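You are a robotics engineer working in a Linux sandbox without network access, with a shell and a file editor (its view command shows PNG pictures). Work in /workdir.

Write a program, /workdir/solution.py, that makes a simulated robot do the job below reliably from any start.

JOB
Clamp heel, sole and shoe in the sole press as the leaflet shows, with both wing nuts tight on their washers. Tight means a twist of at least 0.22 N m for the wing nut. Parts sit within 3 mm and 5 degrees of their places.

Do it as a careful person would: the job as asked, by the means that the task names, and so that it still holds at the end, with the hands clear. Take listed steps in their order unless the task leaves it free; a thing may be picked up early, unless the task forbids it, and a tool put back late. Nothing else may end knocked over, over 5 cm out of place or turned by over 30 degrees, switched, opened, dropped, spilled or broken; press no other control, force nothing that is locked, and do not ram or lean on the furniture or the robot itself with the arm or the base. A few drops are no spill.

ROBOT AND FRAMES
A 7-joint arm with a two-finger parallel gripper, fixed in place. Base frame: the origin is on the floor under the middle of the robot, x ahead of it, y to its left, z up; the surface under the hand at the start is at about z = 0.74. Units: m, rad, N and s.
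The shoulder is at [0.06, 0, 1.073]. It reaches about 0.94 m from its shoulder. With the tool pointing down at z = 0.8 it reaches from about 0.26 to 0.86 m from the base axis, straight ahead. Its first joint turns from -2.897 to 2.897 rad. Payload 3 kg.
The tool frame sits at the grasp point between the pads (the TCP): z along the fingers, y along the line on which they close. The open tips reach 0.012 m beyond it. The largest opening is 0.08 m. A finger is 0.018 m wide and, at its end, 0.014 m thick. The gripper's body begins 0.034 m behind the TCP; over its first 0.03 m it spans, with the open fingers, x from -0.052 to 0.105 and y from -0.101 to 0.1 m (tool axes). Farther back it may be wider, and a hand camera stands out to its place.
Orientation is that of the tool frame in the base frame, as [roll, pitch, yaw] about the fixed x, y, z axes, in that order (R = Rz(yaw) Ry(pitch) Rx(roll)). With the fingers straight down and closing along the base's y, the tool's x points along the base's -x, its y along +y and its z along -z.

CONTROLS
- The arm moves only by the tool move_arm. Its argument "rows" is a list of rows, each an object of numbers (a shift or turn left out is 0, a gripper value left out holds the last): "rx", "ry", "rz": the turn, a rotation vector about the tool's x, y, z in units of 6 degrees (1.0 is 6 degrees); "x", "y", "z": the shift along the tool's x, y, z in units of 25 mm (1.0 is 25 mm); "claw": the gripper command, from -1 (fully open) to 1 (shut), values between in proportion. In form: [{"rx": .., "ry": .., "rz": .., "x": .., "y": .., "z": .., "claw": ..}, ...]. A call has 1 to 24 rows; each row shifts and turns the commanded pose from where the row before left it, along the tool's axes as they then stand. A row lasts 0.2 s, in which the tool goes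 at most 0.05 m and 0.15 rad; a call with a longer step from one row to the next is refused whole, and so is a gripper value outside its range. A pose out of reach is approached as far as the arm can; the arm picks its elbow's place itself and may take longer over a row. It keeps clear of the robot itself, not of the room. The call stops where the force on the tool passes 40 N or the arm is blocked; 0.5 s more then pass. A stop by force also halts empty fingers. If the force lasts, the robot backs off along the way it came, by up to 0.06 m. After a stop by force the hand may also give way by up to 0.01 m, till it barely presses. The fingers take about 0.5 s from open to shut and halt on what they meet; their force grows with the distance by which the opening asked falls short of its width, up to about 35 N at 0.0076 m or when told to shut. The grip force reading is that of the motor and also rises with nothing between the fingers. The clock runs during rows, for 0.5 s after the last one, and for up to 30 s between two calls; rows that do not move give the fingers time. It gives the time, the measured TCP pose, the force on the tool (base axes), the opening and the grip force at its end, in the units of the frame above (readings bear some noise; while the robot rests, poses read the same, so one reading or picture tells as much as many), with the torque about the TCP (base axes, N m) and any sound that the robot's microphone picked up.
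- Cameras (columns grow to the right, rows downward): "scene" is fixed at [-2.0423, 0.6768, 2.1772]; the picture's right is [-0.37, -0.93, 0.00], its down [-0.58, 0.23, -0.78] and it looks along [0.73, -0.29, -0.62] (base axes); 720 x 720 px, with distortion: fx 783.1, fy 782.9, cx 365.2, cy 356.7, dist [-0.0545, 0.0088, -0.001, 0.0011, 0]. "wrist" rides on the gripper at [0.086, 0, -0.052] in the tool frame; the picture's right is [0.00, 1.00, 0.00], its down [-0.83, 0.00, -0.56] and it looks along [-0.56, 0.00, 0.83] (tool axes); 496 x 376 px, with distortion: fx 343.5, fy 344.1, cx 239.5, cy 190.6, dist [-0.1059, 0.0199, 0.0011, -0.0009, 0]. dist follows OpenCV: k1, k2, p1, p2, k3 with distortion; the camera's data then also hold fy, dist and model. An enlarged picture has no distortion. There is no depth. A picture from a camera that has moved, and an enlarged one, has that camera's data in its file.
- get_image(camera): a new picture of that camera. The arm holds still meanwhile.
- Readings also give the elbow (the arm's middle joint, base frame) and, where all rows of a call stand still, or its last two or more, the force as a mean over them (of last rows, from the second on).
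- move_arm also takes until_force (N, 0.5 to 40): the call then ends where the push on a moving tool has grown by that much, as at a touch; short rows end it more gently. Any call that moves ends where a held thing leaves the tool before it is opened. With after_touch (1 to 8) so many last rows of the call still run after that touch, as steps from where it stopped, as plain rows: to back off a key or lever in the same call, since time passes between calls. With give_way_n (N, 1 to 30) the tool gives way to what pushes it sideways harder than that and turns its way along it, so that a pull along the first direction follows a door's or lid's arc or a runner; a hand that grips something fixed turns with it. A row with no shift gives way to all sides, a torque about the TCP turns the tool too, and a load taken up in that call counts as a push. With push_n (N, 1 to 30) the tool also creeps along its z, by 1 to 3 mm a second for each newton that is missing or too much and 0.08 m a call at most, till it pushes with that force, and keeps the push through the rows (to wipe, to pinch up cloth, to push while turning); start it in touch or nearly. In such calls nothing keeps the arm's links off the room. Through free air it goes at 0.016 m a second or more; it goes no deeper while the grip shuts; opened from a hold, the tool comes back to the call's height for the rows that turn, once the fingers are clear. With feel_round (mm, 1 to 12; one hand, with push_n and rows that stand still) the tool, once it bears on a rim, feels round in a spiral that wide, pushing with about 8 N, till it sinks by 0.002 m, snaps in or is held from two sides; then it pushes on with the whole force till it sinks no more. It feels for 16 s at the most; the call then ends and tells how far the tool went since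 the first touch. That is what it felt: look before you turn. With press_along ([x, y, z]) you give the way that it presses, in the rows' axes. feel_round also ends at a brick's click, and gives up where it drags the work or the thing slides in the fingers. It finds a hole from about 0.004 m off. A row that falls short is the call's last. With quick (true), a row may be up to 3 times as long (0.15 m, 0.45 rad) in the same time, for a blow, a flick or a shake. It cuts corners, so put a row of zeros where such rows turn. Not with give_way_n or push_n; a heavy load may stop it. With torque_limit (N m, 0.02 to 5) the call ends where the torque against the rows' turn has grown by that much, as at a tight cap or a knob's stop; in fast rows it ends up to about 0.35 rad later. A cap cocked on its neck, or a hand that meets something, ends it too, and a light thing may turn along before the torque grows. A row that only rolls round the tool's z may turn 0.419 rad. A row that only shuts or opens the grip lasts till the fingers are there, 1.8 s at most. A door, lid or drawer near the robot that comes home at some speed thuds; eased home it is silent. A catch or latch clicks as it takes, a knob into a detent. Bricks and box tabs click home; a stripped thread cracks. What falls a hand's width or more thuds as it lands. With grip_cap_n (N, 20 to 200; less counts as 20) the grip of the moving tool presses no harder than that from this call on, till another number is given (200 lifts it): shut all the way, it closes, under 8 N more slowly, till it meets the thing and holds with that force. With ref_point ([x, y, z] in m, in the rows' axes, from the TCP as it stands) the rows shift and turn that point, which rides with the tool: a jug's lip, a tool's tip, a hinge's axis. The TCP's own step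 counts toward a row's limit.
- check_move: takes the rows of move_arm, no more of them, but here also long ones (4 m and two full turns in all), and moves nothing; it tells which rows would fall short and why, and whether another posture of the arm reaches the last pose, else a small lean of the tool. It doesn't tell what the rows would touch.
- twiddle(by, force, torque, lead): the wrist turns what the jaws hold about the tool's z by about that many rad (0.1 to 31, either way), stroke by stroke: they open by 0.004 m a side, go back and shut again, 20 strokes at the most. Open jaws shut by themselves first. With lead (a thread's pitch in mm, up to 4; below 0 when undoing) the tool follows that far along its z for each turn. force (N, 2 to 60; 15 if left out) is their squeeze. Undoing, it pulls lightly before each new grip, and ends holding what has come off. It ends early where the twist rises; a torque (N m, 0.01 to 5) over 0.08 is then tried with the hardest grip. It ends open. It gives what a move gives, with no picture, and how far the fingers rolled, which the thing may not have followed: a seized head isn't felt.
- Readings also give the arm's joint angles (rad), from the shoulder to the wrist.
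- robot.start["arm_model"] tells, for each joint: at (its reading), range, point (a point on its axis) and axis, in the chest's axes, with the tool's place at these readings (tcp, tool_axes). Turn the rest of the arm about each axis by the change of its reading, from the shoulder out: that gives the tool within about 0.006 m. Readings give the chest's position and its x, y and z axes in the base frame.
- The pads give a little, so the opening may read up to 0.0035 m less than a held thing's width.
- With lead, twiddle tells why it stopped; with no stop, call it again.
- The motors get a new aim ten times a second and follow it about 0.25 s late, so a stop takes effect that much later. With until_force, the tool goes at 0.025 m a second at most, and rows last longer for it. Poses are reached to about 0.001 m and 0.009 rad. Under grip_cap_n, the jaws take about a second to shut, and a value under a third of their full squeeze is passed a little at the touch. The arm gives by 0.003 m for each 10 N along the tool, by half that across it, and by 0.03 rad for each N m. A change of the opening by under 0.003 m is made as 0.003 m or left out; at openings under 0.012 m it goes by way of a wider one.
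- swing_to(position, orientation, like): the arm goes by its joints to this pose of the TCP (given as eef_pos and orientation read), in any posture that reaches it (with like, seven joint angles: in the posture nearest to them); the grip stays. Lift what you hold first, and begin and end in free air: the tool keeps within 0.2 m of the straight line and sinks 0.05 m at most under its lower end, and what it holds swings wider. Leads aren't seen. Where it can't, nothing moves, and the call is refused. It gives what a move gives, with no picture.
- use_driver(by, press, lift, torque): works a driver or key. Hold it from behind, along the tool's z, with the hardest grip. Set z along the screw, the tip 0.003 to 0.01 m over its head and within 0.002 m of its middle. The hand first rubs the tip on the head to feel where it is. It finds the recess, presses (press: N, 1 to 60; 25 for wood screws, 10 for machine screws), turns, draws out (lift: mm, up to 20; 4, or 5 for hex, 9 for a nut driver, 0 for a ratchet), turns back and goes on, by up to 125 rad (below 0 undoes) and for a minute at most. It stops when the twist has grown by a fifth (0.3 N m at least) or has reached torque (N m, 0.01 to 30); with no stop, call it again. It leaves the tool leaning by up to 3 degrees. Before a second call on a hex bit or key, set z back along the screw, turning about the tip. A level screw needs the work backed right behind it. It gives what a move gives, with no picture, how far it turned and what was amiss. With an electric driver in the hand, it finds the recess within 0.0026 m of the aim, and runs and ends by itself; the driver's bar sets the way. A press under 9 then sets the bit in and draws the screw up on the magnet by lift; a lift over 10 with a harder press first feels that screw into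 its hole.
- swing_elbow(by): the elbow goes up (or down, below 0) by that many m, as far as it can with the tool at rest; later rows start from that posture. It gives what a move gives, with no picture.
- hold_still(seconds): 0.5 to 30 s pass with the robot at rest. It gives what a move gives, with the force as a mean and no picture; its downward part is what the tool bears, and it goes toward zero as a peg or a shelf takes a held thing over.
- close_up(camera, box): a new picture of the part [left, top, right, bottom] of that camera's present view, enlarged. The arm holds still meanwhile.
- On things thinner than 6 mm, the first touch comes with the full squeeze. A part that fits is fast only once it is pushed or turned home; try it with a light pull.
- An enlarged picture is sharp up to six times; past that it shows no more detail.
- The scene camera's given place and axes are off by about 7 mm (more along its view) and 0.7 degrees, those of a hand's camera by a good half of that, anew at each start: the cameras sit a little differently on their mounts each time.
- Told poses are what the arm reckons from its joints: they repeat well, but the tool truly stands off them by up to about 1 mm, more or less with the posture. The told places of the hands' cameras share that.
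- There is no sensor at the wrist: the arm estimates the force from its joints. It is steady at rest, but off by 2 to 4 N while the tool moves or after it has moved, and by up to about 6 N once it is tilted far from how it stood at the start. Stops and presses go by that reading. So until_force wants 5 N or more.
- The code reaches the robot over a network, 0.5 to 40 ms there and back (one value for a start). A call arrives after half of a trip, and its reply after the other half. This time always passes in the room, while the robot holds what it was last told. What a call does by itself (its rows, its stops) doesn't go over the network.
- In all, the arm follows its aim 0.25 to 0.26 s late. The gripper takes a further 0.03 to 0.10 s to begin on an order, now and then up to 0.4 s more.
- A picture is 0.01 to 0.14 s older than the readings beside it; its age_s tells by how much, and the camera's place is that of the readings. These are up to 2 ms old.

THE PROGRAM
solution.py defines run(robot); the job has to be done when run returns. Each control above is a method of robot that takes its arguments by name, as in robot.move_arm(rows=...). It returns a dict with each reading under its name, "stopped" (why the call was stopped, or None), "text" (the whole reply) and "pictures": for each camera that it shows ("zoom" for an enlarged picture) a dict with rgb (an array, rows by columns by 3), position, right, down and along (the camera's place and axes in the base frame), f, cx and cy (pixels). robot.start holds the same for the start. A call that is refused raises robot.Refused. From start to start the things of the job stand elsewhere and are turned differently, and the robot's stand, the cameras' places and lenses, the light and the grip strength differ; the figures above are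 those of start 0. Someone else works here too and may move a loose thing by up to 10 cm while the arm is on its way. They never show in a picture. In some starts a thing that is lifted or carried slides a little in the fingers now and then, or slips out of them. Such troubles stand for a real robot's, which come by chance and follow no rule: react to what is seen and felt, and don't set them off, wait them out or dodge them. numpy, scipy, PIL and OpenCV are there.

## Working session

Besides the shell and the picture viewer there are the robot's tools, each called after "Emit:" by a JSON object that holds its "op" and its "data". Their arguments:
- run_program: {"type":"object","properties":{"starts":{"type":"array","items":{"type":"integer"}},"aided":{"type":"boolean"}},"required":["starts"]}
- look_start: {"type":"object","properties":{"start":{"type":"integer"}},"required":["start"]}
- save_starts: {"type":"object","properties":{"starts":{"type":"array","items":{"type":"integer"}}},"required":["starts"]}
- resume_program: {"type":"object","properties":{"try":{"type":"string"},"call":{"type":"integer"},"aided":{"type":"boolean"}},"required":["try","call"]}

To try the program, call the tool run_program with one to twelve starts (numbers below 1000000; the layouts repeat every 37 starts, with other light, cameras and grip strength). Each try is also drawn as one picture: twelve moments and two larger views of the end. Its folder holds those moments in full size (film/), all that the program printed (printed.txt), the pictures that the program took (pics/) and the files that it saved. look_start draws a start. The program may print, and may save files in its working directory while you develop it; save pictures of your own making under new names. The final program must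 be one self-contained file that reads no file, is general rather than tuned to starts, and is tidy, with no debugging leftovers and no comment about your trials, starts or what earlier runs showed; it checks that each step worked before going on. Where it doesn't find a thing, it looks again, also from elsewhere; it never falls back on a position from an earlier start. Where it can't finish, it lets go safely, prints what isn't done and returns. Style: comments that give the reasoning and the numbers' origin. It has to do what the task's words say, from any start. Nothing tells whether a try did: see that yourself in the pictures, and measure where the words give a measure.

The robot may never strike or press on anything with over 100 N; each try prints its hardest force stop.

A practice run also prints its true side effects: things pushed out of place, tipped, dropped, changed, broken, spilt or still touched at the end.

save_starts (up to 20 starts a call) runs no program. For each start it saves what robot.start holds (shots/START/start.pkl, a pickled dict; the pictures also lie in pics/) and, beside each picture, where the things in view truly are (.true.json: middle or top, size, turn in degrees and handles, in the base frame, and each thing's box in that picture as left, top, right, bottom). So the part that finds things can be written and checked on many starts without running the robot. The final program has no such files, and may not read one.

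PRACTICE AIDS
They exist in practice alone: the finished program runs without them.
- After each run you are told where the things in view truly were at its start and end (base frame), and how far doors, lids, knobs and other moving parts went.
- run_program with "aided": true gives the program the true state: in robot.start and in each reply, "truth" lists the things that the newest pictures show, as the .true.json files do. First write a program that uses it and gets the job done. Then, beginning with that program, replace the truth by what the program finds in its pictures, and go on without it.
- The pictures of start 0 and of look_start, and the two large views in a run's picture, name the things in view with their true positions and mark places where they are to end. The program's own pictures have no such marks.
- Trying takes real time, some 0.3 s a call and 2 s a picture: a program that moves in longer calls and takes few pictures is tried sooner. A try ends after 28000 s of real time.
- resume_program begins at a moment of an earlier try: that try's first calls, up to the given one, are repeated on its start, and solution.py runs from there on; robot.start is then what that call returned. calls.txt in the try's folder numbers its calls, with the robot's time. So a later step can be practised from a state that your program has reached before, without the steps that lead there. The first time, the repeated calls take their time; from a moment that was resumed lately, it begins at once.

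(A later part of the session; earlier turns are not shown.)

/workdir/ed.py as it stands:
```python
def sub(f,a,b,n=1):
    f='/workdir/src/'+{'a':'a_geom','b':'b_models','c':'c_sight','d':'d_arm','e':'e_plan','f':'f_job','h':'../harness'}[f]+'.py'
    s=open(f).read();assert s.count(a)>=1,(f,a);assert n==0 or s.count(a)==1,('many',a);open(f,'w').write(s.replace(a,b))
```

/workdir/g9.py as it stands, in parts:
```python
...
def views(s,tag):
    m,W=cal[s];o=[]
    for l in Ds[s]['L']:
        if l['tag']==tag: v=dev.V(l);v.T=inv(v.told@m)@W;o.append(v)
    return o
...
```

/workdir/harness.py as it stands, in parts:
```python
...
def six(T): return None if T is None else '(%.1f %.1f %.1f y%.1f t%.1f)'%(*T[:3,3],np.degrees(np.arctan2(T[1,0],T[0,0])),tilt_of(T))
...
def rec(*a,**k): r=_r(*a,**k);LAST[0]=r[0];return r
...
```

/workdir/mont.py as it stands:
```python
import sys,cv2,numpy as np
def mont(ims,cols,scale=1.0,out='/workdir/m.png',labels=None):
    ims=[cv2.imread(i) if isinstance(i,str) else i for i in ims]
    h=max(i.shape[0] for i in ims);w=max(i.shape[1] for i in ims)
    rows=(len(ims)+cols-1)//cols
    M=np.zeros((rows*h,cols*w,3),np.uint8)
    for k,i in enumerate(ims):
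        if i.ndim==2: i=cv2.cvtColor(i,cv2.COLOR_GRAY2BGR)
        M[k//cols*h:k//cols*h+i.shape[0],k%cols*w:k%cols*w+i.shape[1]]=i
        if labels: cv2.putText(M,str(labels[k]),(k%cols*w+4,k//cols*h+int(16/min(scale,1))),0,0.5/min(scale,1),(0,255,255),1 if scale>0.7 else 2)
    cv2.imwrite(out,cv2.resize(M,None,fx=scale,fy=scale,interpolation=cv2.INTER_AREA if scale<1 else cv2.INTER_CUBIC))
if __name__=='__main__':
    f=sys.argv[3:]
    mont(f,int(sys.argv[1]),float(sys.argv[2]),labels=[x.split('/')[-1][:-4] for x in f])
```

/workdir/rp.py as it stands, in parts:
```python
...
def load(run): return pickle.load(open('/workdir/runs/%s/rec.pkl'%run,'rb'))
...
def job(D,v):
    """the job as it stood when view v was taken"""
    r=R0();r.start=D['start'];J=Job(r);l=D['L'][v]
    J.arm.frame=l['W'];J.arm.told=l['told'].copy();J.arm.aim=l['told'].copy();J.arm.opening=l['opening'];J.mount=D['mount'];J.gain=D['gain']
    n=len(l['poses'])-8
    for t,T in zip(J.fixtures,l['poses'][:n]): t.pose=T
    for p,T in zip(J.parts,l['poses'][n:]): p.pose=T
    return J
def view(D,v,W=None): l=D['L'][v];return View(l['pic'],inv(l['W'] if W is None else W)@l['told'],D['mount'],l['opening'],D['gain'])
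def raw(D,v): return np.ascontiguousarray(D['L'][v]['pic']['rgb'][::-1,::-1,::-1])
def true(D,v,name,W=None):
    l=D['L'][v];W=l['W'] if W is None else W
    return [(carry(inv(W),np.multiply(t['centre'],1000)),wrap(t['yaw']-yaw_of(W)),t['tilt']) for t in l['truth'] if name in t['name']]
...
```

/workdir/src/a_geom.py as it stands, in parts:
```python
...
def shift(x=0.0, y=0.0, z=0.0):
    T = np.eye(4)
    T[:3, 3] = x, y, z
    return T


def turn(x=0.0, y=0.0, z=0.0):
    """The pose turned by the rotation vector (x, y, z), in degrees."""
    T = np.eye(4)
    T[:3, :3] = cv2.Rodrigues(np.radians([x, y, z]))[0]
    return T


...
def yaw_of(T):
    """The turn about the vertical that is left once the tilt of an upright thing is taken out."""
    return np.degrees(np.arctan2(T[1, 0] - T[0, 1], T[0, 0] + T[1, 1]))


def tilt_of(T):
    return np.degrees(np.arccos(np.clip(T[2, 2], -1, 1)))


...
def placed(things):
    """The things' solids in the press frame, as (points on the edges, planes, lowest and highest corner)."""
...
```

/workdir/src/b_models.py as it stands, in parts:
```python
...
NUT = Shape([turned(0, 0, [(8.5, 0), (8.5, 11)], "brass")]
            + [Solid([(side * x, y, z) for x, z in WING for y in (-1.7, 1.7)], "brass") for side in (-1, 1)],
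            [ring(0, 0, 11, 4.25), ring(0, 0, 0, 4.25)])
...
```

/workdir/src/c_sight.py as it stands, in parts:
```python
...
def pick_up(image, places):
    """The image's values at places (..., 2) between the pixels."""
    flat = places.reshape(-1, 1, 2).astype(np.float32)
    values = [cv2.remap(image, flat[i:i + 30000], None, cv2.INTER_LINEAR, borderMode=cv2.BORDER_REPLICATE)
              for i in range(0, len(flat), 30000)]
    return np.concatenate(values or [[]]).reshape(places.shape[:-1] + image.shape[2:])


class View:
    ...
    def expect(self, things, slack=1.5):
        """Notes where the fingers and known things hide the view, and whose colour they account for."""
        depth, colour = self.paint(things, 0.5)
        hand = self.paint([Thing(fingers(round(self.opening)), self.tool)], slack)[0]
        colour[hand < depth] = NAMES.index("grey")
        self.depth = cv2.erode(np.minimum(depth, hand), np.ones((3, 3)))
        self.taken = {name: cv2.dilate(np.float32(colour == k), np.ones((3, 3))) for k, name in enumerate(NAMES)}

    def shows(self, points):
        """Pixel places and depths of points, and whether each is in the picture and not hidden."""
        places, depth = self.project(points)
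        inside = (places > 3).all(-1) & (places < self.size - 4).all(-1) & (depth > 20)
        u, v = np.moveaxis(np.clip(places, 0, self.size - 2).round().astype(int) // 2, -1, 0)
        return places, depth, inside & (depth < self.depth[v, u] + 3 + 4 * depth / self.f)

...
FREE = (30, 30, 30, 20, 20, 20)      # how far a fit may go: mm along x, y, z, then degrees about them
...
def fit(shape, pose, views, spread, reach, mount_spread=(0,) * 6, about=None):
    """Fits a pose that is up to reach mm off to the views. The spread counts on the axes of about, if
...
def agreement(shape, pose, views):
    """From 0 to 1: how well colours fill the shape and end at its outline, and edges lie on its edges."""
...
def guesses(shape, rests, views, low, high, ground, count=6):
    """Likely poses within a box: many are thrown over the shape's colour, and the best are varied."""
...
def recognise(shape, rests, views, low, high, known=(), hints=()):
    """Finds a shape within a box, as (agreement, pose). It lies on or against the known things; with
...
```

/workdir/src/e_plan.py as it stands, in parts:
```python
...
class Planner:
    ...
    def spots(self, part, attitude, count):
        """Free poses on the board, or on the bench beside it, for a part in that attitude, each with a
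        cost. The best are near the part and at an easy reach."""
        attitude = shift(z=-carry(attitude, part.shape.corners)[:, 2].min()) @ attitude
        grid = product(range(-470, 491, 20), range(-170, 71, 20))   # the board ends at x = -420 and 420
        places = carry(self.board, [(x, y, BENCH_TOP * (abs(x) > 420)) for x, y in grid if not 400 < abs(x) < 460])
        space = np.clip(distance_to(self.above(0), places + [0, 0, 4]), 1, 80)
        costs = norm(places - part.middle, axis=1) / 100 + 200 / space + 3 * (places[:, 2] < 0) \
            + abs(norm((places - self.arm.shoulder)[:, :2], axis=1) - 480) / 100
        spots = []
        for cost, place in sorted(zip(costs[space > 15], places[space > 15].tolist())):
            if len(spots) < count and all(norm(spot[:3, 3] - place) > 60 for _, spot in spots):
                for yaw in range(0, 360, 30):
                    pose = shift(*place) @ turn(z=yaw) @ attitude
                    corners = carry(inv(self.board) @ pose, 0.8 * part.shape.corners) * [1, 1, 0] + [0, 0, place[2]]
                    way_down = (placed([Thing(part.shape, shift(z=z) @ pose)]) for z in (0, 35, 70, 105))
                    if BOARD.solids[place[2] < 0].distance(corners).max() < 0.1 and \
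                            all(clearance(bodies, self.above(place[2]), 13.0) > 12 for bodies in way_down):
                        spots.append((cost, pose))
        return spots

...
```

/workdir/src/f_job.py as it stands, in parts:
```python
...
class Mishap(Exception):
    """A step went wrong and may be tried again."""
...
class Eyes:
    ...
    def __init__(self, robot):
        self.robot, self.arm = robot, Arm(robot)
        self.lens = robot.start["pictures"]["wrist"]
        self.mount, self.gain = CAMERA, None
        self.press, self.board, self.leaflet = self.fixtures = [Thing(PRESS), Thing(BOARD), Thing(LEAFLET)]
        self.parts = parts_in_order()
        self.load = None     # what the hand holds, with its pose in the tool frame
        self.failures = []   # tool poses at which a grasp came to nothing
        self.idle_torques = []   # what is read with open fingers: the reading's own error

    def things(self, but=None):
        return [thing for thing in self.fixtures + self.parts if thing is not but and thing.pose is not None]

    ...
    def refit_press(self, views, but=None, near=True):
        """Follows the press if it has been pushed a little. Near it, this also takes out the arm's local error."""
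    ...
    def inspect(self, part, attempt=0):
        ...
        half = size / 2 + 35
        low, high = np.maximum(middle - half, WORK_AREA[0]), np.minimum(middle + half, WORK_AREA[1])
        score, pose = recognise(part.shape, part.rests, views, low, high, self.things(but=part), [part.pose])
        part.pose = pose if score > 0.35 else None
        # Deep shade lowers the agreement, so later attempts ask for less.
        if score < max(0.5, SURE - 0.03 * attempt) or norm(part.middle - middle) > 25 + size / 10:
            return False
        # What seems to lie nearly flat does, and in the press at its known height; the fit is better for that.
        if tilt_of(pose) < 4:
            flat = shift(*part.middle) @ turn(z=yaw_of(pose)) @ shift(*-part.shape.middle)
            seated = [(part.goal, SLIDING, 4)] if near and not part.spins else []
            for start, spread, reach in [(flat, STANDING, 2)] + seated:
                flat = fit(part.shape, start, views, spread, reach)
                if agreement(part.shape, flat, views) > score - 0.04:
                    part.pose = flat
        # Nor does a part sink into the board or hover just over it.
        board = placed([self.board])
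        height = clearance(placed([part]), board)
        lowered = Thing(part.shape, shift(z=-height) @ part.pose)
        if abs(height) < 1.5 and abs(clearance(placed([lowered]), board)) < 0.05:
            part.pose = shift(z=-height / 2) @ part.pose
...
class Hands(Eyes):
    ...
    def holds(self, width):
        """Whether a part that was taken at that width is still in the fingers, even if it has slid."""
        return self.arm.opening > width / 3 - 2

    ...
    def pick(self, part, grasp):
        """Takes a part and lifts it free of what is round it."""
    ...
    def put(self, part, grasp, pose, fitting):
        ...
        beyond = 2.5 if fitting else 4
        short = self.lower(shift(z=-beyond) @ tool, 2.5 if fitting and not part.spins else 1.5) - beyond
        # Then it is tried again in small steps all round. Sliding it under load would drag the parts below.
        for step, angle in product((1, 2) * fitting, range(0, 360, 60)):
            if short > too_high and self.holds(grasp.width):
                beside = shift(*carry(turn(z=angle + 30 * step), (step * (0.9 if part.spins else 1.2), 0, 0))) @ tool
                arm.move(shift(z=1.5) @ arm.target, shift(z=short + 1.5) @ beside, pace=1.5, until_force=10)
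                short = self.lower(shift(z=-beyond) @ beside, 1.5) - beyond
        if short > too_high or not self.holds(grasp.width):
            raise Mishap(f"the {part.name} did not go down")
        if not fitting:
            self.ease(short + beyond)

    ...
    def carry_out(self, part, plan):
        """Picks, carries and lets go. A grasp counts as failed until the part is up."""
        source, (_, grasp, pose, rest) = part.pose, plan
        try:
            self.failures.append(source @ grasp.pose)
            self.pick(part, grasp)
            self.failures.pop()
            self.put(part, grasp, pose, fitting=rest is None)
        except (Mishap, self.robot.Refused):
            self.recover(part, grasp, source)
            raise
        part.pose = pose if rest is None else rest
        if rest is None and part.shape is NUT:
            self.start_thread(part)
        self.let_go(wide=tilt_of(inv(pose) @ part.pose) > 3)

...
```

```bash
cd /workdir && cat src/c_sight.py
```

```text
from b_models import *
# ---------------------------------------------------------------- seeing

# With the board scaled to BOARD_COLOUR, each material keeps to one curve from shade to light:
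# red minus green and green minus blue at these levels of green, then the range of green.
BOARD_COLOUR = np.array([146.0, 131, 105])
LEVELS = (0, 20, 50, 100, 170)
COLOURS = {
    "wood": ((0, 7, 12, 14.5, 15), (0, 9, 16, 24, 28), (0, 300)),
    "tan": ((0, 17, 26, 30, 27), (0, 14, 26, 38, 50), (15, 300)),
    "brass": ((3, 14, 20, 25, 25), (0, 17, 37, 65, 85), (8, 300)),
    "yellow": ((0, 3, 7, 11, 13), (0, 17, 40, 70, 85), (70, 300)),
    "brown": ((4, 15, 15, 14, 14), (0, 7, 6, 5, 5), (5, 70)),
    "red": ((25, 50, 74, 90, 90), (0, 9, 15, 20, 20), (0, 130)),
    "green": ((0, -5, -9, -11, -10), (0, 1, 2, 2, 2), (15, 170)),
    "grey": ((0, 1, 1, 1, 0), (0, 0, 0, 0, -2), (0, 300)),
}
NAMES = list(COLOURS)


def colour_gain(pictures):
    """The factors that bring the light wood in the pictures to BOARD_COLOUR."""
    pixels = np.vstack([rgb[::4, ::4].reshape(-1, 3) for rgb in pictures]) + 1.0
    red, blue = pixels[:, 0] / pixels[:, 1], pixels[:, 2] / pixels[:, 1]
    wood = pixels[(red > 1.02) & (red < 1.3) & (blue > 0.66) & (blue < 0.92)]
    if len(wood) < 100:
        return np.ones(3)
    return BOARD_COLOUR / np.median(wood[wood[:, 1] >= np.percentile(wood[:, 1], 30)], axis=0)


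def pick_up(image, places):
    """The image's values at places (..., 2) between the pixels."""
    flat = places.reshape(-1, 1, 2).astype(np.float32)
    values = [cv2.remap(image, flat[i:i + 30000], None, cv2.INTER_LINEAR, borderMode=cv2.BORDER_REPLICATE)
              for i in range(0, len(flat), 30000)]
    return np.concatenate(values or [[]]).reshape(places.shape[:-1] + image.shape[2:])


class View:
    """An undistorted picture of the hand camera, with the poses of camera and tool in the press frame."""

    def __init__(self, picture, tool, mount, opening, gain):
        self.rgb, self.f = picture["rgb"], picture["f"]
        self.centre = np.array([picture["cx"], picture["cy"]]) - 0.5
        self.size = np.array(self.rgb.shape[1::-1])
        self.tool, self.camera, self.opening = tool, tool @ mount, opening
        self.balance(gain)

    def balance(self, gain):
        """Works out for each pixel how likely each material is."""
        self.image = cv2.GaussianBlur((self.rgb * gain).astype(np.float32), (0, 0), 0.8)
        smooth = cv2.GaussianBlur(self.image, (0, 0), 0.7)
        glare = (self.rgb.min(2) > 200) & (np.ptp(self.rgb, axis=2) < 22)
        smooth[glare] = 250 * gain[0]   # glaring white has no cast left
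        red, green, blue = cv2.split(smooth)
        odds = []
        for warm, yellow, (darkest, lightest) in COLOURS.values():
            warm, yellow = np.interp(green, LEVELS, warm), np.interp(green, LEVELS, yellow)
            expected = np.minimum(green + warm, 255 * gain[0])   # red is the first to be overexposed
            misfit = ((red - expected) / (2.5 + 0.1 * abs(warm))) ** 2 \
                + ((green - blue - yellow) / (3 + 0.12 * abs(yellow))) ** 2 \
                + ((green - np.clip(green, darkest, lightest)) / 6) ** 2
            odds.append((1 + misfit / 6) ** -6 / (1 + 0.02 * abs(warm) + 0.02 * abs(yellow)))
        self.share = dict(zip(NAMES, (odds / (sum(odds) + 1e-4)).astype(np.float32)))

    def project(self, points):
        """Pixel places and depths of points in the press frame."""
        seen = carry(inv(self.camera), points)
        return seen[..., :2] / np.maximum(seen[..., 2:], 1) * self.f + self.centre, seen[..., 2]

    def rays(self, places):
        ahead = np.concatenate([(places - self.centre) / self.f, np.ones_like(places[..., :1])], -1)
        return ahead @ self.camera[:3, :3].T

    def paint(self, things, grow=0.0):
        """Depth and colour number of the things at every second pixel."""
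        pixels = np.dstack(np.meshgrid(*(np.arange(0.0, n, 2) for n in self.size)))
        depth, colour = np.full(pixels.shape[:2], 1e6, np.float32), np.full(pixels.shape[:2], -1)
        for thing in things:
            eye = carry(inv(thing.pose), self.camera[:3, 3])
            for solid in thing.shape.solids:
                places, far = self.project(carry(thing.pose, solid.corners))
                margin = 2 + 2 * grow * self.f / max(far.min(), 1) + 1e6 * (far.min() < 1)
                (u0, v0), (u1, v1) = np.clip([places.min(0) - margin, places.max(0) + margin], 0, 2000).astype(int) // 2
                patch = np.s_[v0:v1, u0:u1]
                if depth[patch].size:
                    rays = self.rays(pixels[patch].reshape(-1, 2)) @ thing.pose[:3, :3]
                    met = solid.hit(eye, rays, grow).reshape(depth[patch].shape)
                    colour[patch][met < depth[patch]] = NAMES.index(solid.looks) if solid.looks else -1
                    depth[patch] = np.minimum(depth[patch], met)
        return depth, colour

    def expect(self, things, slack=1.5):
        """Notes where the fingers and known things hide the view, and whose colour they account for."""
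        depth, colour = self.paint(things, 0.5)
        hand = self.paint([Thing(fingers(round(self.opening)), self.tool)], slack)[0]
        colour[hand < depth] = NAMES.index("grey")
        self.depth = cv2.erode(np.minimum(depth, hand), np.ones((3, 3)))
        self.taken = {name: cv2.dilate(np.float32(colour == k), np.ones((3, 3))) for k, name in enumerate(NAMES)}

    def shows(self, points):
        """Pixel places and depths of points, and whether each is in the picture and not hidden."""
        places, depth = self.project(points)
        inside = (places > 3).all(-1) & (places < self.size - 4).all(-1) & (depth > 20)
        u, v = np.moveaxis(np.clip(places, 0, self.size - 2).round().astype(int) // 2, -1, 0)
        return places, depth, inside & (depth < self.depth[v, u] + 3 + 4 * depth / self.f)

    def match(self, shape, pose, reach, by_colour):
        """Seeks the shape's edges up to reach mm to either side of where the pose puts them.

        Gives the edge points, the directions of search, the distances found and their weights. By
        colour only the outline is sought, which is sure from afar; else every edge, which is exact."""
        index, colour = shape.edges_from(carry(inv(pose), self.camera[:3, 3]))
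        points = carry(pose, shape.points[index])
        places, depth, keep = self.shows(points)
        keep &= (colour != "") | (not by_colour)
        if not keep.any():
            return np.zeros((0, 3)), np.zeros((0, 3)), np.zeros(0), np.zeros(0)
        index, colour, points, places, depth = index[keep], colour[keep], points[keep], places[keep], depth[keep]
        out = unit(np.cross(points - self.camera[:3, 3], shape.along[index] @ pose[:3, :3].T))
        out[(out * (shape.normals[index].sum(1) @ pose[:3, :3].T)).sum(1) < 0] *= -1
        across = (out @ self.camera[:3, :3])[:, :2]
        scale, across = norm(across, axis=1) * depth / self.f, unit(across)
        span = max(2.0, reach / np.median(scale))
        pace = max(0.5, span / 16)
        half = 5 if by_colour else 1
        steps = np.arange(-np.ceil(span / pace) - half - 1, np.ceil(span / pace) + half + 2) * pace
        lines = places[:, None] + across[:, None] * steps[:, None]
        if by_colour:
            values = np.zeros(lines.shape[:2])
            for name in set(colour):
                own = lines[colour == name]
                values[colour == name] = pick_up(self.share[name], own) * (pick_up(self.taken[name], own) < 0.5)
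            sums = np.cumsum(values, 1) - values / 2
            change = (2 * sums[:, half:-half] - sums[:, :-2 * half] - sums[:, 2 * half:]) / half / 0.6
        else:
            aside = across[:, None, ::-1] * [1.5, -1.5]
            values = sum(pick_up(self.image, lines + k * aside) for k in (-1, 0, 1)) / 3
            change = norm(values[:, 2:] - values[:, :-2], axis=2) / 8
        steps = steps[half + 1:-half - 1]
        before, here, after = change[:, :-2], change[:, 1:-1], change[:, 2:]
        peaks = here * ((here > before) & (here >= after))
        best = np.arange(len(points)), (peaks * np.exp(-0.8 * (steps / span) ** 2)).argmax(1)
        fine = (before - after)[best] / np.minimum((before - 2 * here + after)[best], -1e-6) / 2
        found = (steps[best[1]] + np.clip(fine, -1, 1) * pace) * scale
        return points, out, found, np.clip(1.4 * peaks[best] - 0.4, 0, 1)


def motion(axes, lever):
    """Turns small shifts and turns (degrees) on given axes into those of a point lever away from them."""
    return np.block([[axes, np.radians(np.cross(axes.T, lever).T)], [np.zeros((3, 3)), axes]])


FREE = (30, 30, 30, 20, 20, 20)      # how far a fit may go: mm along x, y, z, then degrees about them
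STANDING = (30, 30, 3, 0, 0, 20)
SLIDING = (30, 30, 0, 0, 0, 20)


def fit(shape, pose, views, spread, reach, mount_spread=(0,) * 6, about=None):
    """Fits a pose that is up to reach mm off to the views. The spread counts on the axes of about, if
    given. With mount_spread it also corrects the camera's place on the hand, in all views alike."""
    rounds = [(r, True) for r in np.geomspace(reach, 2.5, int(2 + reach ** 0.5)) if reach > 2] \
        + [(1.6, False), (1.2, False), (0.8, False), (0.8, False)]
    spread, gone = np.r_[spread, mount_spread], np.zeros(12)
    jitter = np.diag([0.25] * 3 + [0.04] * 3) ** 2   # what each view's own pose is off by
    for reach, by_colour in rounds:
        middle = carry(pose, shape.middle)
        axes = shift(*middle) if about is None else about
        own = motion(axes[:3, :3], middle - axes[:3, 3])
        matches = [view.match(shape, pose, reach, by_colour) for view in views]
        step = np.zeros(12)
        for _ in range(4):
            stiffness, pull = np.eye(12), -gone
            for view, (points, out, found, weight) in zip(views, matches):
                link = np.c_[own, -motion(view.camera[:3, :3], middle - view.camera[:3, 3])] * spread
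                slope = np.c_[out, np.radians(np.cross(points - middle, out))]
                miss = found - slope @ link @ step
                weight = weight / (1 + (miss / (0.1 + reach / 3)) ** 2) / (0.5 + reach / 3) ** 2
                H, g = slope.T * weight @ slope, slope.T @ (weight * found)
                soften = link.T @ inv(np.eye(6) + H @ jitter)
                stiffness, pull = stiffness + soften @ H @ link, pull + soften @ g
            step = np.linalg.solve(stiffness, pull)
        gone = gone + step
        pose = axes @ nudge((step * spread)[:6]) @ inv(axes) @ pose
        for view in views:
            view.camera = view.camera @ nudge((step * spread)[6:])
    return pose


def agreement(shape, pose, views):
    """From 0 to 1: how well colours fill the shape and end at its outline, and edges lie on its edges."""
    filled = area = met = sought = 0.0
    for view in views:
        depth, colour = view.paint([Thing(shape, pose)])
        scale = np.median(depth[depth < 1e6]) / view.f if depth.min() < 1e6 else 1
        band = 2 * int(min(shape.size / 5, 15) / scale / 2) + 1
        around = (cv2.dilate(np.uint8(colour >= 0), np.ones((band, band))) > 0) & (depth == 1e6)
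        for name in shape.colours:
            share, own = view.share[name][::2, ::2], (colour == NAMES.index(name)) & (depth < view.depth + 3)
            filled += share[own].sum() * scale ** 2
            area += (own.sum() + share[around & (view.taken[name] == 0)].sum()) * scale ** 2
        found, weight = view.match(shape, pose, 2, False)[2:]
        met += (np.sqrt(weight) * (abs(found) < 0.45 + 0.6 * scale)).sum()
        sought += len(found)
    return np.sqrt(filled / (area + 1) * met / (sought + 5))


def preference(shape, pose, other, views):
    """The area (mm²) whose colour speaks for one pose rather than the other, less that which speaks against."""
    area = 0.0
    for view in views:
        for T, sign in ((pose, 1), (other, -1)):
            depth, colour = view.paint([Thing(shape, T)])
            for name in shape.colours:
                own = (colour == NAMES.index(name)) & (depth < view.depth + 3) & (view.taken[name] == 0)
                area += sign * ((2 * view.share[name][::2, ::2][own] - 1) * (2 * depth[own] / view.f) ** 2).sum()
    return area


def footprint(shape, rest):
    """Points just under the top of a resting shape, by colour, and points beside it; from its middle."""
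    place = rest @ shift(*-shape.middle)
    corners = carry(place, shape.corners)
    border = min(shape.size / 8, 10)
    low, high = corners.min(0) - 2 * border, corners.max(0) + 2 * border
    cell = np.sqrt(np.prod((high - low)[:2]) / 900)
    grid = np.mgrid[low[0]:high[0]:cell, low[1]:high[1]:cell, 0:1].reshape(3, -1).T
    eye = np.array([0, 0, 1e5])
    hits = np.array([s.hit(carry(inv(place), eye), (grid - eye) @ rest[:3, :3]) for s in shape.solids])
    inside = hits.min(0) < np.inf
    tops = eye + (grid - eye)[inside] * hits.min(0)[inside, None] - [0, 0, 1.5]
    colour = np.array([s.colour or "" for s in shape.solids])[hits.argmin(0)[inside]]
    main = tops[colour == shape.colours[0]]
    away = norm(grid[:, None, :2] - main[:, :2], axis=2)
    beside = np.c_[grid[:, :2], main[away.argmin(1), 2]][abs(away.min(1) - 1.3 * border) < cell]
    groups = [(name, tops[colour == name], weight) for name, weight in zip(shape.colours, (1, 0.3))]
    return [(name, points[::1 + len(points) // 40], weight)
            for name, points, weight in groups + [(shape.colours[0], beside, -0.8)] if len(points)]


def presence(views, name, points):
    """How surely a colour is at points in space: its least share in the views that show them."""
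    least = np.full(points.shape[:-1], 2.0)
    for view in views:
        places, _, shown = view.shows(points)
        share = view.share[name].copy()
        share[cv2.resize(view.taken[name], share.shape[::-1]) > 0] *= 0.4
        least[shown] = np.minimum(least[shown], pick_up(share, places[shown]))
    return np.where(least > 1, 0.3, least)


def guesses(shape, rests, views, low, high, ground, count=6):
    """Likely poses within a box: many are thrown over the shape's colour, and the best are varied."""
    chance, name, seeds = np.random.default_rng(0), shape.colours[0], []
    for view in views:
        mask = (view.share[name][::2, ::2] > 0.5) & (view.taken[name] == 0)
        if mask.any():
            # A patch counts no more than the shape could cover, so that large ones don't take all throws.
            eye, patch = view.camera[:3, 3], cv2.connectedComponents(np.uint8(mask))[1][mask]
            odds = 1 / np.maximum(np.bincount(patch)[patch], 0.1 * (shape.size * view.f / eye[2]) ** 2)
            rays = view.rays(chance.choice(np.argwhere(mask)[:, ::-1] * 2.0, 8000, p=odds / odds.sum()))
            seeds.append(eye + rays * ((chance.uniform(low[2], high[2], 8000) - eye[2]) / rays[:, 2])[:, None])
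    seeds = np.vstack(seeds + [np.zeros((0, 3))])
    seeds = seeds[((seeds > low) & (seeds < high)).all(1)]
    seeds = seeds[presence(views, name, seeds) > 0.35]
    if ground:
        seeds = seeds[distance_to(ground, seeds) < 0.6 * shape.size]
    found = []
    for rest in rests * (len(seeds) > 0):
        groups = footprint(shape, rest)
        turns = Rotation.from_euler("z", chance.uniform(0, 360, (3000, 1)), degrees=True)
        places = chance.choice(seeds, 3000) - turns.apply(chance.choice(groups[0][1], 3000))
        loose = np.ones(6)
        if not ground:
            places[:, 2], loose[2:5] = shape.middle[2], 0
        for width in (1, 0.7, 0.5, 0.3, 0.2, 0):
            axes = turns.as_matrix().swapaxes(1, 2)
            score = sum(weight * presence(views, colour, places[:, None] + points @ axes).mean(1)
                        for colour, points, weight in groups)
            ends = places[:, None] + np.array([[0.5, 0, 0], [-0.5, 0, 0]]) * shape.size @ axes
            best, left = [], score.copy()
            for _ in range(count + 6):   # the best ones that differ from each other
                best.append(left.argmax())
                left[norm(ends - ends[best[-1]], axis=2).max(1) < shape.size / 4] = -9
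            if width:
                again = np.repeat(best, 60)
                vary = chance.normal(size=(len(again), 6)) * width * loose
                vary[::60] = 0
                places = places[again] + vary[:, :3] * (2 + shape.size / 25)
                turns = Rotation.from_rotvec(vary[:, 3:] * [3, 3, 10], degrees=True) * turns[again]
        for i in best:
            pose = shift(*places[i]) @ turn(*turns[i].as_rotvec(degrees=True)) @ rest @ shift(*-shape.middle)
            found.append((score[i], pose))
    found.sort(key=lambda entry: -entry[0])
    return [pose for score, pose in found[:count] if score > 0.3]


def best_of(shape, poses, views):
    """The pose that agrees best, as (agreement, pose)."""
    return max(((agreement(shape, pose, views), pose) for pose in poses), key=lambda entry: entry[0],
               default=(0.0, None))


def seek_near(thing, views):
    """Seeks a large, upright thing up to some 130 mm from where it is thought to be, as (agreement, pose)."""
    pose = thing.pose
    # The long edges settle the turn and the place across them; then the ends are sought along them.
    for reach, steps in ((70, product((-70, 0, 70), (-50, 50))), (16, product(range(-140, 141, 20), (0,)))):
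        poses = [fit(thing.shape, pose @ shift(*step), views, SLIDING, reach) for step in steps]
        score, pose = best_of(thing.shape, poses, views)
    return score, pose


def recognise(shape, rests, views, low, high, known=(), hints=()):
    """Finds a shape within a box, as (agreement, pose). It lies on or against the known things; with
    none, it stands upright at height zero. Hints are poses to try besides the guesses."""
    reach, spread, ground = min(12, shape.size / 7), FREE if known else STANDING, placed(known)
    poses, likely = [], guesses(shape, rests, views, low, high, ground)
    if shape is SHOE:   # on its side, it shows each view another patch of yellow
        for rest, view in product(rests[1:], views):
            likely += guesses(shape, [rest], [view], low, high, ground, 2)
    for guess, far in [(pose, reach) for pose in likely] + [(pose, far) for pose in hints for far in (2, reach)]:
        found = Thing(shape, fit(shape, guess, views, spread, far))
        for _ in range(3):   # one view alone tells heights badly: what floats goes down its line of sight
            gap = clearance(placed([found]), ground) if known else 0
            eyes = [view.camera[:3, 3] for view in views if view.shows(found.middle)[2]]
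            rests_there = -12 < gap < 6   # the shapes have no holes, so a stud seems to be inside them
            poses += [found.pose] * bool(rests_there)
            if rests_there or not eyes:
                break
            sunk = shift(*gap * unit(found.middle - np.mean(eyes, 0))) @ found.pose
            found.pose = fit(shape, sunk, views, np.multiply(spread, (1, 1, 0, 1, 1, 1)), 2)
    pose = best_of(shape, poses, views)[1]
    if pose is None:
        return 0.0, None
    score, pose = best_of(shape, [pose, fit(shape, pose, views, spread, 2)], views)
    for twin in shape.twins:   # in a close contest only the places where the two differ count
        rival = best_of(shape, [fit(shape, pose @ twin, views, spread, reach)], views)
        lead = score - rival[0]
        if (lead if abs(lead) > 0.06 else preference(shape, pose, pose @ twin, views)) < 0:
            score, pose = rival
    return score, pose
```

```bash
cd /workdir && export OMP_NUM_THREADS=1 OPENBLAS_NUM_THREADS=1 && cat > h1.py <<'E'
from rp import *
D=load('038_start114');J=job(D,47);V=[view(D,v,D['L'][47]['W']) for v in (45,46,47)]
p=J.parts[2];print(six(p.pose),[D['L'][v]['tag'] for v in (44,45,46,47,48)])
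J.refit_press(V,near=True)
for v in V: v.expect(J.things(but=p))
m=p.middle;h=p.shape.size/2+35
s,T=recognise(p.shape,p.rests,V,np.maximum(m-h,WORK_AREA[0]),np.minimum(m+h,WORK_AREA[1]),J.things(but=p),[p.pose]);print(s,six(T))
p.pose=T
flat=shift(*p.middle)@turn(z=yaw_of(T))@shift(*-p.shape.middle)
for st,sp,r in ((flat,STANDING,2),(p.goal,SLIDING,4)):
    F=fit(p.shape,st,V,sp,r);print(agreement(p.shape,F,V),six(F))
print(true(D,47,'shoe'))
D=load('038_start113')
mont([raw(D,v) for v in (31,32,102,103,120,121)],3,1)
print([(v,D['L'][v]['tag']) for v in (29,30,31,32,100,101,102,103,118,119,120,121)])
print(true(D,31,'wing'),true(D,32,'wing'))
E
python h1.py
```

```text
(0.6 -1.2 36.3 y-1.2 t0.0) ['inspect bar', 'inspect shoe', 'inspect shoe', 'inspect shoe', 'inspect washer at the heel']
0.8022166275221029 (0.3 4.0 36.4 y-0.8 t4.7)
0.7457988169194845 (-0.3 -1.9 35.7 y-2.4 t0.0)
0.8023812721468159 (0.5 -1.0 36.3 y-1.0 t0.0)
[(array([ 1.68, -0.27, 71.02]), np.float64(-1.2085568056920124), 0)]
[(29, 'survey'), (30, 'survey'), (31, 'survey'), (32, 'survey'), (100, 'survey'), (101, 'survey'), (102, 'survey'), (103, 'survey'), (118, 'survey'), (119, 'survey'), (120, 'survey'), (121, 'survey')]
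[(array([241.38, -86.98,  11.14]), np.float64(131.98293795690375), 0), (array([284.57,  82.  ,  11.14]), np.float64(45.982937956903754), 0)] [(array([241.38, -86.98,  11.14]), np.float64(131.98293795690375), 0), (array([284.57,  82.  ,  11.14]), np.float64(45.982937956903754), 0)]
```

View /workdir/m.png

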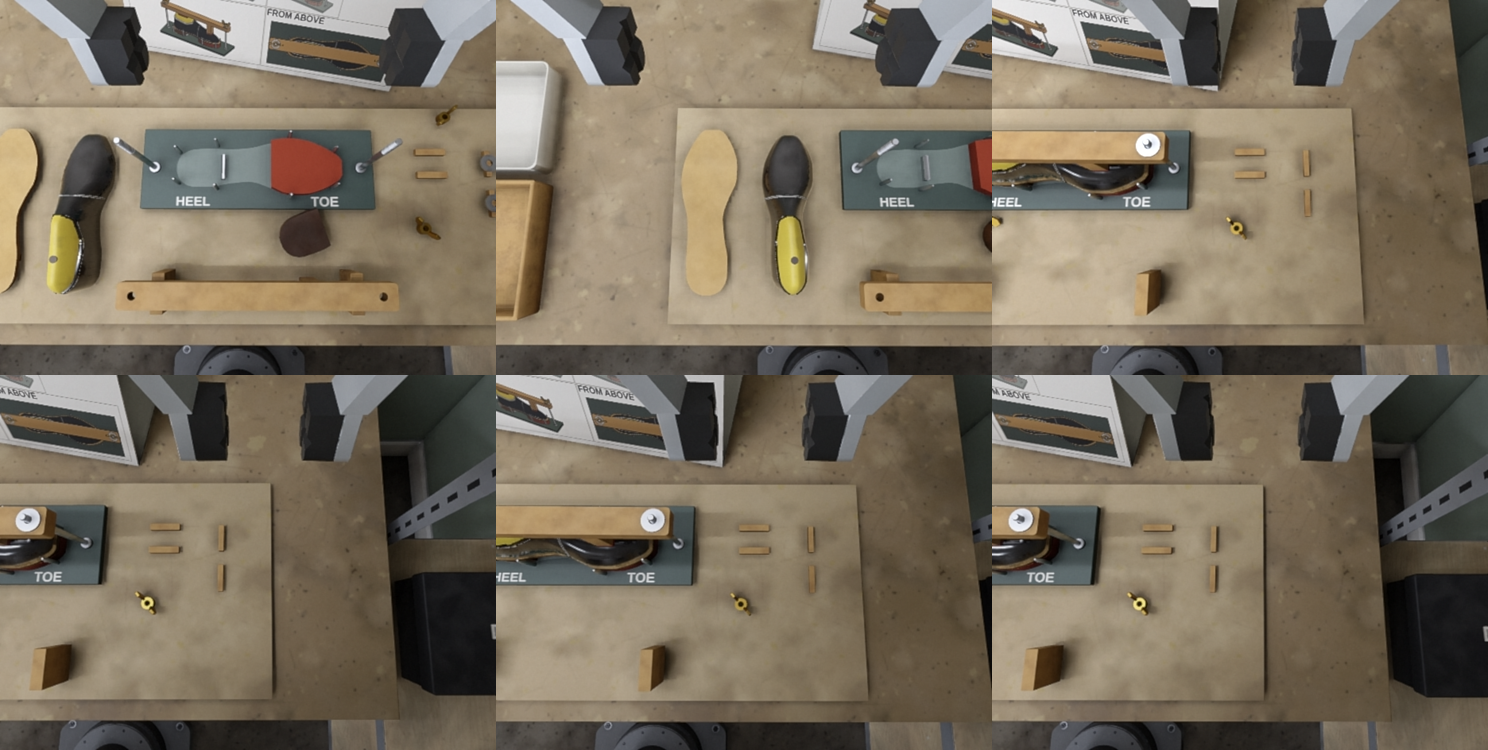

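```bash
cd /workdir && export OMP_NUM_THREADS=1 OPENBLAS_NUM_THREADS=1 && cat dv.py && grep -n "NUT" src/b_models.py && cat > h2.py <<'E'
from rp import *
import c_sight
D=load('038_start113')
ims=[]
for last in (32,103,121):
    J=job(D,last+1);V=[view(D,v,D['L'][last+1]['W']) for v in range(last-3,last+1)]
    p=J.parts[7];p.pose=None
    for v in V: v.expect(J.things())
    T=shift(241.4,-87,0)@turn(z=132)
    print(last,'true agr',agreement(NUT,T,V),agreement(NUT,fit(NUT,T,V,FREE,2),V),[round(agreement(NUT,T,[v]),2) for v in V])
    G=guesses(NUT,p.rests,V,*WORK_AREA,placed(J.things()));print([six(g) for g in G])
    s,P=recognise(NUT,p.rests,V,*WORK_AREA,J.things());print(s,six(P))
    for v in V:
        (u,w),_,sh=v.shows(T[:3,3]+[0,0,10])
        if sh and 20<u<476:
            u,w=int(u),int(w);a=v.rgb[w-20:w+20,u-20:u+20,::-1];b=np.dstack([v.share[n][w-20:w+20,u-20:u+20]*255 for n in ('tan','yellow','brass')]).astype(np.uint8)
            ims.append(cv2.resize(np.vstack([a,b]),None,fx=4,fy=4,interpolation=0))
mont(ims,9,1)
E
python h2.py
```

```text
import sys,pickle,glob,time
sys.path.insert(0,'/workdir/src')
from c_sight import *
from d_arm import CAMERA
from mont import mont
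np.set_printoptions(precision=2,suppress=True,linewidth=170)
def surveys(only=None):
    for f in sorted(glob.glob('runs/00[89]*/rec.pkl'),key=lambda f:int(f.split('start')[1].split('/')[0])):
        s=int(f.split('start')[1].split('/')[0])
        if only and s not in only: continue
        D=pickle.load(open(f,'rb'));D['s']=s
        r=inv(D['W'])[:3,3]; r2=np.round((r[:2]-[-10,-542])/50)*50+[-10,-542]
        D['W']=D['W']@shift(*(r[:2]-r2),-0.3)
        yield D
def truth(D,name):
    return [(carry(inv(D['W']),np.multiply(t['centre'],1000)),wrap(t['yaw']-yaw_of(D['W'])),t['tilt']) for t in D['things'] if t['name'].endswith(name)]
PAL=dict(wood=(110,110,110),tan=(0,140,255),brass=(255,0,255),yellow=(0,255,255),brown=(30,50,110),red=(0,0,255),green=(0,170,0),grey=(255,200,160))
def classes(v): return np.ascontiguousarray(sum(v.share[k][...,None]*np.array(c) for k,c in PAL.items()).astype(np.uint8)[::-1,::-1])
def draw(v,items,sc=1):
    im=cv2.resize(np.clip(v.image[:,:,::-1],0,255).astype(np.uint8),None,fx=sc,fy=sc)
    for sh,T in items:
        P,o,f,w=v.match(sh,T,2,False)
        for u,k in zip(v.project(P)[0],(abs(f)<0.7)&(w>0)): cv2.circle(im,tuple(np.round(((u+0.5)*sc-0.5)*16).astype(int)),8,(0,255,0) if k else (255,0,255),-1,cv2.LINE_AA,4)
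    return np.ascontiguousarray(im[::-1,::-1])
def six(T): return np.r_[T[:3,3],rotvec(T)]
def mk(D,tag,W,mount,gain): return [View(l['pic'],inv(W)@l['told'],mount,l.get('opening',80),gain) for l in D['L'] if l['tag']==tag]
10:NUT_START, NUT_SEAT = 142.8, 135.2   # a nut's underside when it is first on the stud, and on its washer
83:NUT = Shape([turned(0, 0, [(8.5, 0), (8.5, 11)], "brass")]
32 true agr 0.5940777367728352 0.6170859609430587 [np.float64(0.45), np.float64(0.67), np.float64(0.64), np.float64(0.0)]
['(244.7 -89.3 -17.4 y-127.6 t0.5)', '(-241.0 -105.0 39.8 y-84.1 t6.0)', '(-252.9 -112.6 53.9 y-101.7 t126.8)', '(-241.3 -107.7 50.2 y-75.5 t176.7)', '(-241.6 -88.9 45.4 y-45.5 t85.1)', '(-244.3 -109.4 42.4 y82.6 t28.8)']
0.37272779985835397 (241.1 -86.2 -0.3 y-132.6 t1.7)
103 true agr 0.6115031198253412 0.6367768076496646 [np.float64(0.0), np.float64(0.63), np.float64(0.71), np.float64(0.45)]
['(-49.4 -27.0 142.0 y179.9 t2.5)', '(-46.0 -24.4 131.4 y-178.0 t3.5)', '(-49.9 -27.1 143.2 y0.0 t2.6)', '(-59.0 -30.2 151.2 y9.2 t33.4)', '(-49.1 -39.8 171.5 y178.2 t121.4)', '(-33.5 -29.1 146.8 y172.6 t37.7)']
0.32462869634549374 (-64.6 -13.2 115.9 y7.2 t34.7)
121 true agr 0.6325291030930842 0.6380714173546558 [np.float64(0.0), np.float64(0.67), np.float64(0.75), np.float64(0.45)]
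['(-45.1 -29.5 149.5 y178.6 t9.5)', '(-33.0 -28.6 144.1 y171.0 t36.9)', '(-40.0 -26.5 137.6 y-179.2 t0.6)', '(-41.5 -26.1 136.9 y0.4 t5.0)', '(-50.3 -29.2 150.8 y0.9 t0.5)', '(-51.7 -26.8 141.6 y2.8 t3.5)']
0.34091292769296133 (-52.1 -15.5 118.2 y2.6 t13.4)
```

View /workdir/m.png

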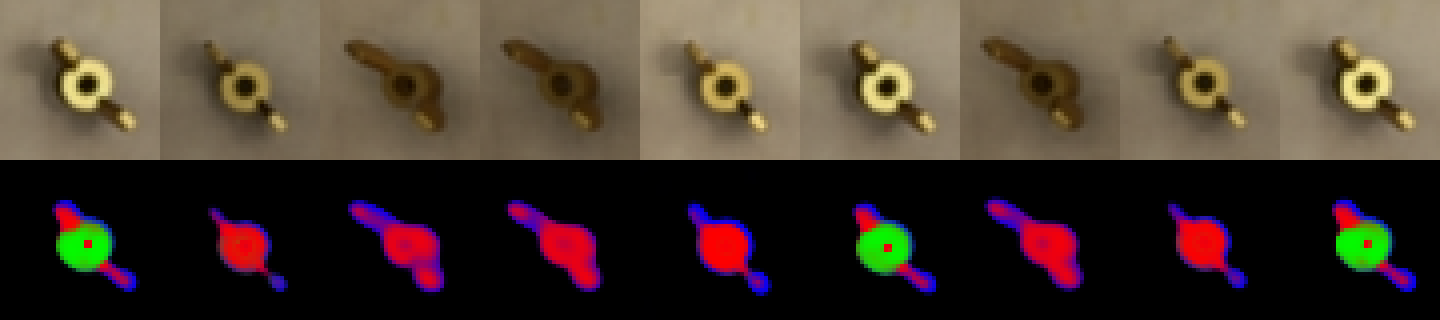

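```bash
cd /workdir && export OMP_NUM_THREADS=1 OPENBLAS_NUM_THREADS=1 && nproc && cp -r src old/src_v7 && cat > h3.py <<'E'
from rp import *
import c_sight,glob
from multiprocessing import Pool
old=c_sight.presence
def new(views,name,points):
    least = np.full(points.shape[:-1], 2.0)
    for view in views:
        places, _, shown = view.shows(points)
        share=0
        for n in [name]+["yellow"]*(name=="brass"):
            share = share+view.share[n]*np.where(cv2.resize(view.taken[n], tuple(view.size)) > 0,0.4*(n==name),1).astype(np.float32)
        least[shown] = np.minimum(least[shown], pick_up(share, places[shown]))
    return np.where(least > 1, 0.3, least)
def one(run):
    out=[]
    try: D=load(run)
    except Exception: return out
    L=D['L']
    ends=[v for v in range(3,len(L)-1) if all(l['tag']=='survey' for l in L[v-3:v+1]) and L[v+1]['tag']!='survey']
    for last in (ends[:1]+ends[1:][-2:]):
        J=job(D,last+1);W=L[last+1]['W'];V=[view(D,v,W) for v in range(last-3,last+1)]
        TT={tuple(t[0].round()) for v in range(last-3,last+1) for t in true(D,v,'wing',W)}
        row=[]
        for f in (old,new):
            c_sight.presence=f
            for p in J.parts[6:]: p.pose=None
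            r=''
            for p in J.parts[6:]:
                for v in V: v.expect(J.things())
                s,P=recognise(NUT,p.rests,V,*WORK_AREA,J.things());p.pose=P if s>0.4 else None
                r+='-' if p.pose is None else 'o' if min([norm(p.middle-t) for t in TT]+[99])<20 else 'X'
            row.append(r)
        out.append((run,last,*row))
    return out
if __name__=='__main__':
    runs=[f.split('/')[1] for f in sorted(glob.glob('runs/03*/rec.pkl'))][-50:]
    R=sum(Pool(4).map(one,runs,1),[])
    for k in (2,3): s=''.join(r[k] for r in R);print({c:s.count(c) for c in 'o-X'})
    print([r for r in R if r[2]!='oo' or r[3]!='oo'])
E
time python h3.py
```

```text
1
{'o': 175, '-': 9, 'X': 0}
{'o': 179, '-': 5, 'X': 0}
[('031_start62', 116, 'o-', 'oo'), ('031_start70', 103, 'o-', 'oo'), ('031_start70', 129, 'o-', 'oo'), ('033_start38', 10, 'oo', 'o-'), ('033_start38', 50, 'oo', 'o-'), ('033_start38', 67, 'o-', '--'), ('033_start55', 85, 'o-', 'oo'), ('034_start37', 10, 'o-', 'oo'), ('034_start37', 130, 'o-', 'oo'), ('034_start37', 139, 'o-', 'oo'), ('038_start117', 10, 'o-', 'oo'), ('038_start117', 85, 'oo', 'o-')]
real	9m31.713s
user	18m42.942s
sys	0m3.166s
```

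```bash
cd /workdir && export OMP_NUM_THREADS=1 OPENBLAS_NUM_THREADS=1 && cat > h4.py <<'E'
from h3 import *
ims=[]
for run,last in (('033_start38',10),('033_start38',67),('038_start117',85)):
    D=load(run);L=D['L'];J=job(D,last+1);W=L[last+1]['W'];V=[view(D,v,W) for v in range(last-3,last+1)]
    print(run,{(*t[0].round().tolist(),t[2]) for v in range(last-3,last+1) for t in true(D,v,'wing',W)},six(J.parts[2].pose))
    for f in (old,new):
        c_sight.presence=f
        for p in J.parts[6:]: p.pose=None
        for p in J.parts[6:]:
            for v in V: v.expect(J.things())
            G=guesses(NUT,p.rests,V,*WORK_AREA,placed(J.things()))
            s,P=recognise(NUT,p.rests,V,*WORK_AREA,J.things());p.pose=P if s>0.4 else None
            print(' ',f.__name__,'%.2f'%s,six(P),[g[:3,3].round().astype(int).tolist() for g in G])
E
python h4.py
```

```text
033_start38 {(333.0, -110.0, 11.0, 0), (185.0, -232.0, 6.0, 42)} (-254.1 -60.5 -2.0 y90.1 t3.1)
  presence 0.72 (332.7 -107.8 -1.3 y-14.2 t2.5) [[328, -106, 7], [332, -108, -6], [333, -109, 20], [334, -108, 16], [334, -108, 16], [334, -108, -8]]
  presence 0.64 (184.7 -223.0 -5.4 y-86.5 t43.7) [[184, -219, -8], [186, -227, -16], [187, -227, 3], [186, -226, -15], [186, -226, 5], [188, -229, -13]]
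  new 0.72 (332.8 -107.8 -1.2 y165.7 t2.3) [[330, -104, 5], [333, -109, -1], [331, -105, 5], [333, -108, 13], [334, -107, -7], [334, -108, 2]]
  new 0.24 (-111.4 222.9 58.4 y-48.8 t170.8) [[-105, 211, 68], [-110, 208, 84], [-120, 228, 45], [-109, 219, 59], [-115, 216, 72], [-121, 238, 37]]
033_start38 {(333.0, -110.0, 11.0, 0), (185.0, -233.0, 6.0, 41)} (-29.7 -66.7 48.9 y-51.8 t84.7)
  presence 0.68 (332.0 -108.4 -1.5 y-14.9 t3.1) [[-84, -2, 49], [-84, -1, 55], [-85, -2, 58], [-75, -11, 43], [330, -105, 3], [334, -108, -4]]
  presence 0.37 (0.7 -110.1 37.1 y117.6 t160.3) [[-85, -1, 56], [-77, -12, 67], [2, -114, 36], [-88, 4, 53], [-79, -10, 50], [-92, 7, 59]]
  new 0.32 (-77.5 -10.9 66.1 y-68.0 t165.1) [[-87, -1, 52], [-84, -2, 49], [-75, -13, 57], [-84, -1, 59], [-78, -12, 61], [-72, -14, 43]]
  new 0.32 (-77.5 -10.9 66.1 y-68.0 t165.1) [[-87, -1, 52], [-84, -2, 49], [-75, -13, 57], [-84, -1, 59], [-78, -12, 61], [-72, -14, 43]]
038_start117 {(114.0, -220.0, 11.0, 0), (-149.0, -0.0, 153.0, 0)} (-1.0 -1.2 36.3 y-1.1 t0.0)
  presence 0.76 (-149.8 3.7 136.6 y-155.2 t1.0) [[-139, 6, 137], [-156, -9, 154], [-150, 5, 134], [-152, -6, 148], [-152, 3, 136], [-153, -5, 151]]
  presence 0.65 (-153.1 -2.1 142.2 y51.8 t28.1) [[-109, -56, 162], [-61, -15, 113], [-121, -37, 143], [-156, -7, 152], [112, -212, -17], [-68, -14, 112]]
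  new 0.76 (-149.8 3.6 136.9 y24.9 t1.0) [[-150, 7, 132], [-152, -2, 145], [-155, -5, 148], [-153, 1, 140], [-151, 3, 137], [-153, -9, 154]]
  new 0.30 (-89.4 198.0 46.8 y58.4 t37.4) [[-88, 181, 55], [-88, 181, 42], [-86, 188, 37], [-88, 187, 38], [-86, 189, 37], [-87, 186, 38]]
```

```bash
cd /workdir && export OMP_NUM_THREADS=1 OPENBLAS_NUM_THREADS=1 && python - <<'E'
from ed import sub
sub('c','''            likely += guesses(shape, [rest], [view], low, high, ground, 2)
''','''            likely += guesses(shape, [rest], [view], low, high, ground, 2)
    elif shape is NUT:   # its flat hub can glint yellow in one of the views, so each is left out in turn
        for k in range(len(views)):
            likely += guesses(shape, rests[:1], views[:k] + views[k + 1:], low, high, ground, 1)
''')
sub('f','''        if tilt_of(pose) < 4:
            flat = shift(*part.middle) @ turn(z=yaw_of(pose)) @ shift(*-part.shape.middle)
            seated = [(part.goal, SLIDING, 4)] if near and not part.spins else []
            for start, spread, reach in [(flat, STANDING, 2)] + seated:
''','''        # The rounded last tells the shoe's roll least well.
        if tilt_of(pose) < (10 if near and part.shape is SHOE else 4):
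            flat = shift(*part.middle) @ turn(z=yaw_of(pose)) @ shift(*-part.shape.middle)
            seated = [(part.goal, SLIDING, 4)] if near and not part.spins else []
            for start, spread, reach in [(flat, STANDING, 2)] + seated:
''')
sub('f','''        """Picks, carries and lets go. A grasp counts as failed until the part is up."""
        source, (_, grasp, pose, rest) = part.pose, plan
        try:
            self.failures.append(source @ grasp.pose)
            self.pick(part, grasp)
            self.failures.pop()
            self.put(part, grasp, pose, fitting=rest is None)
''','''        """Picks, carries and lets go. A grasp counts as failed until the part is up."""
        source, (_, grasp, pose, rest) = part.pose, plan
        try:
            self.failures.append(source @ grasp.pose)
            self.pick(part, grasp)
            self.failures.pop()
            self.put(part, grasp, pose, fitting=rest is None)
''')
sub('f','''        if short > too_high or not self.holds(grasp.width):
            raise Mishap(f"the {part.name} did not go down")
''','''        if short > too_high and not fitting:   # something unseen may lie there
            self.failures.append(tool)
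        if short > too_high or not self.holds(grasp.width):
            raise Mishap(f"the {part.name} did not go down")
''')
sub('f','# tool poses at which a grasp came to nothing','# tool poses at which a grasp or a setting down came to nothing')
sub('e','''        cost. The best are near the part and at an easy reach."""''','''        cost. The best are near the part, at an easy reach and away from where something went wrong."""''')
sub('e','''            + abs(norm((places - self.arm.shoulder)[:, :2], axis=1) - 480) / 100
''','''            + abs(norm((places - self.arm.shoulder)[:, :2], axis=1) - 480) / 100 \\
            + 10 * sum(norm((places - T[:3, 3])[:, :2], axis=1) < 60 for T in self.failures)
''')
E
sed -i 's/for f in (old,new):/for f in (old,):/; s/for k in (2,3): s=/for k in (2,): s=/; s/ or r\[3\]!=.oo.//' h3.py && time python h3.py
```

```text
{'o': 183, '-': 1, 'X': 0}
[('033_start38', 67, 'o-')]
real	6m59.724s
user	13m42.144s
sys	0m3.366s
```

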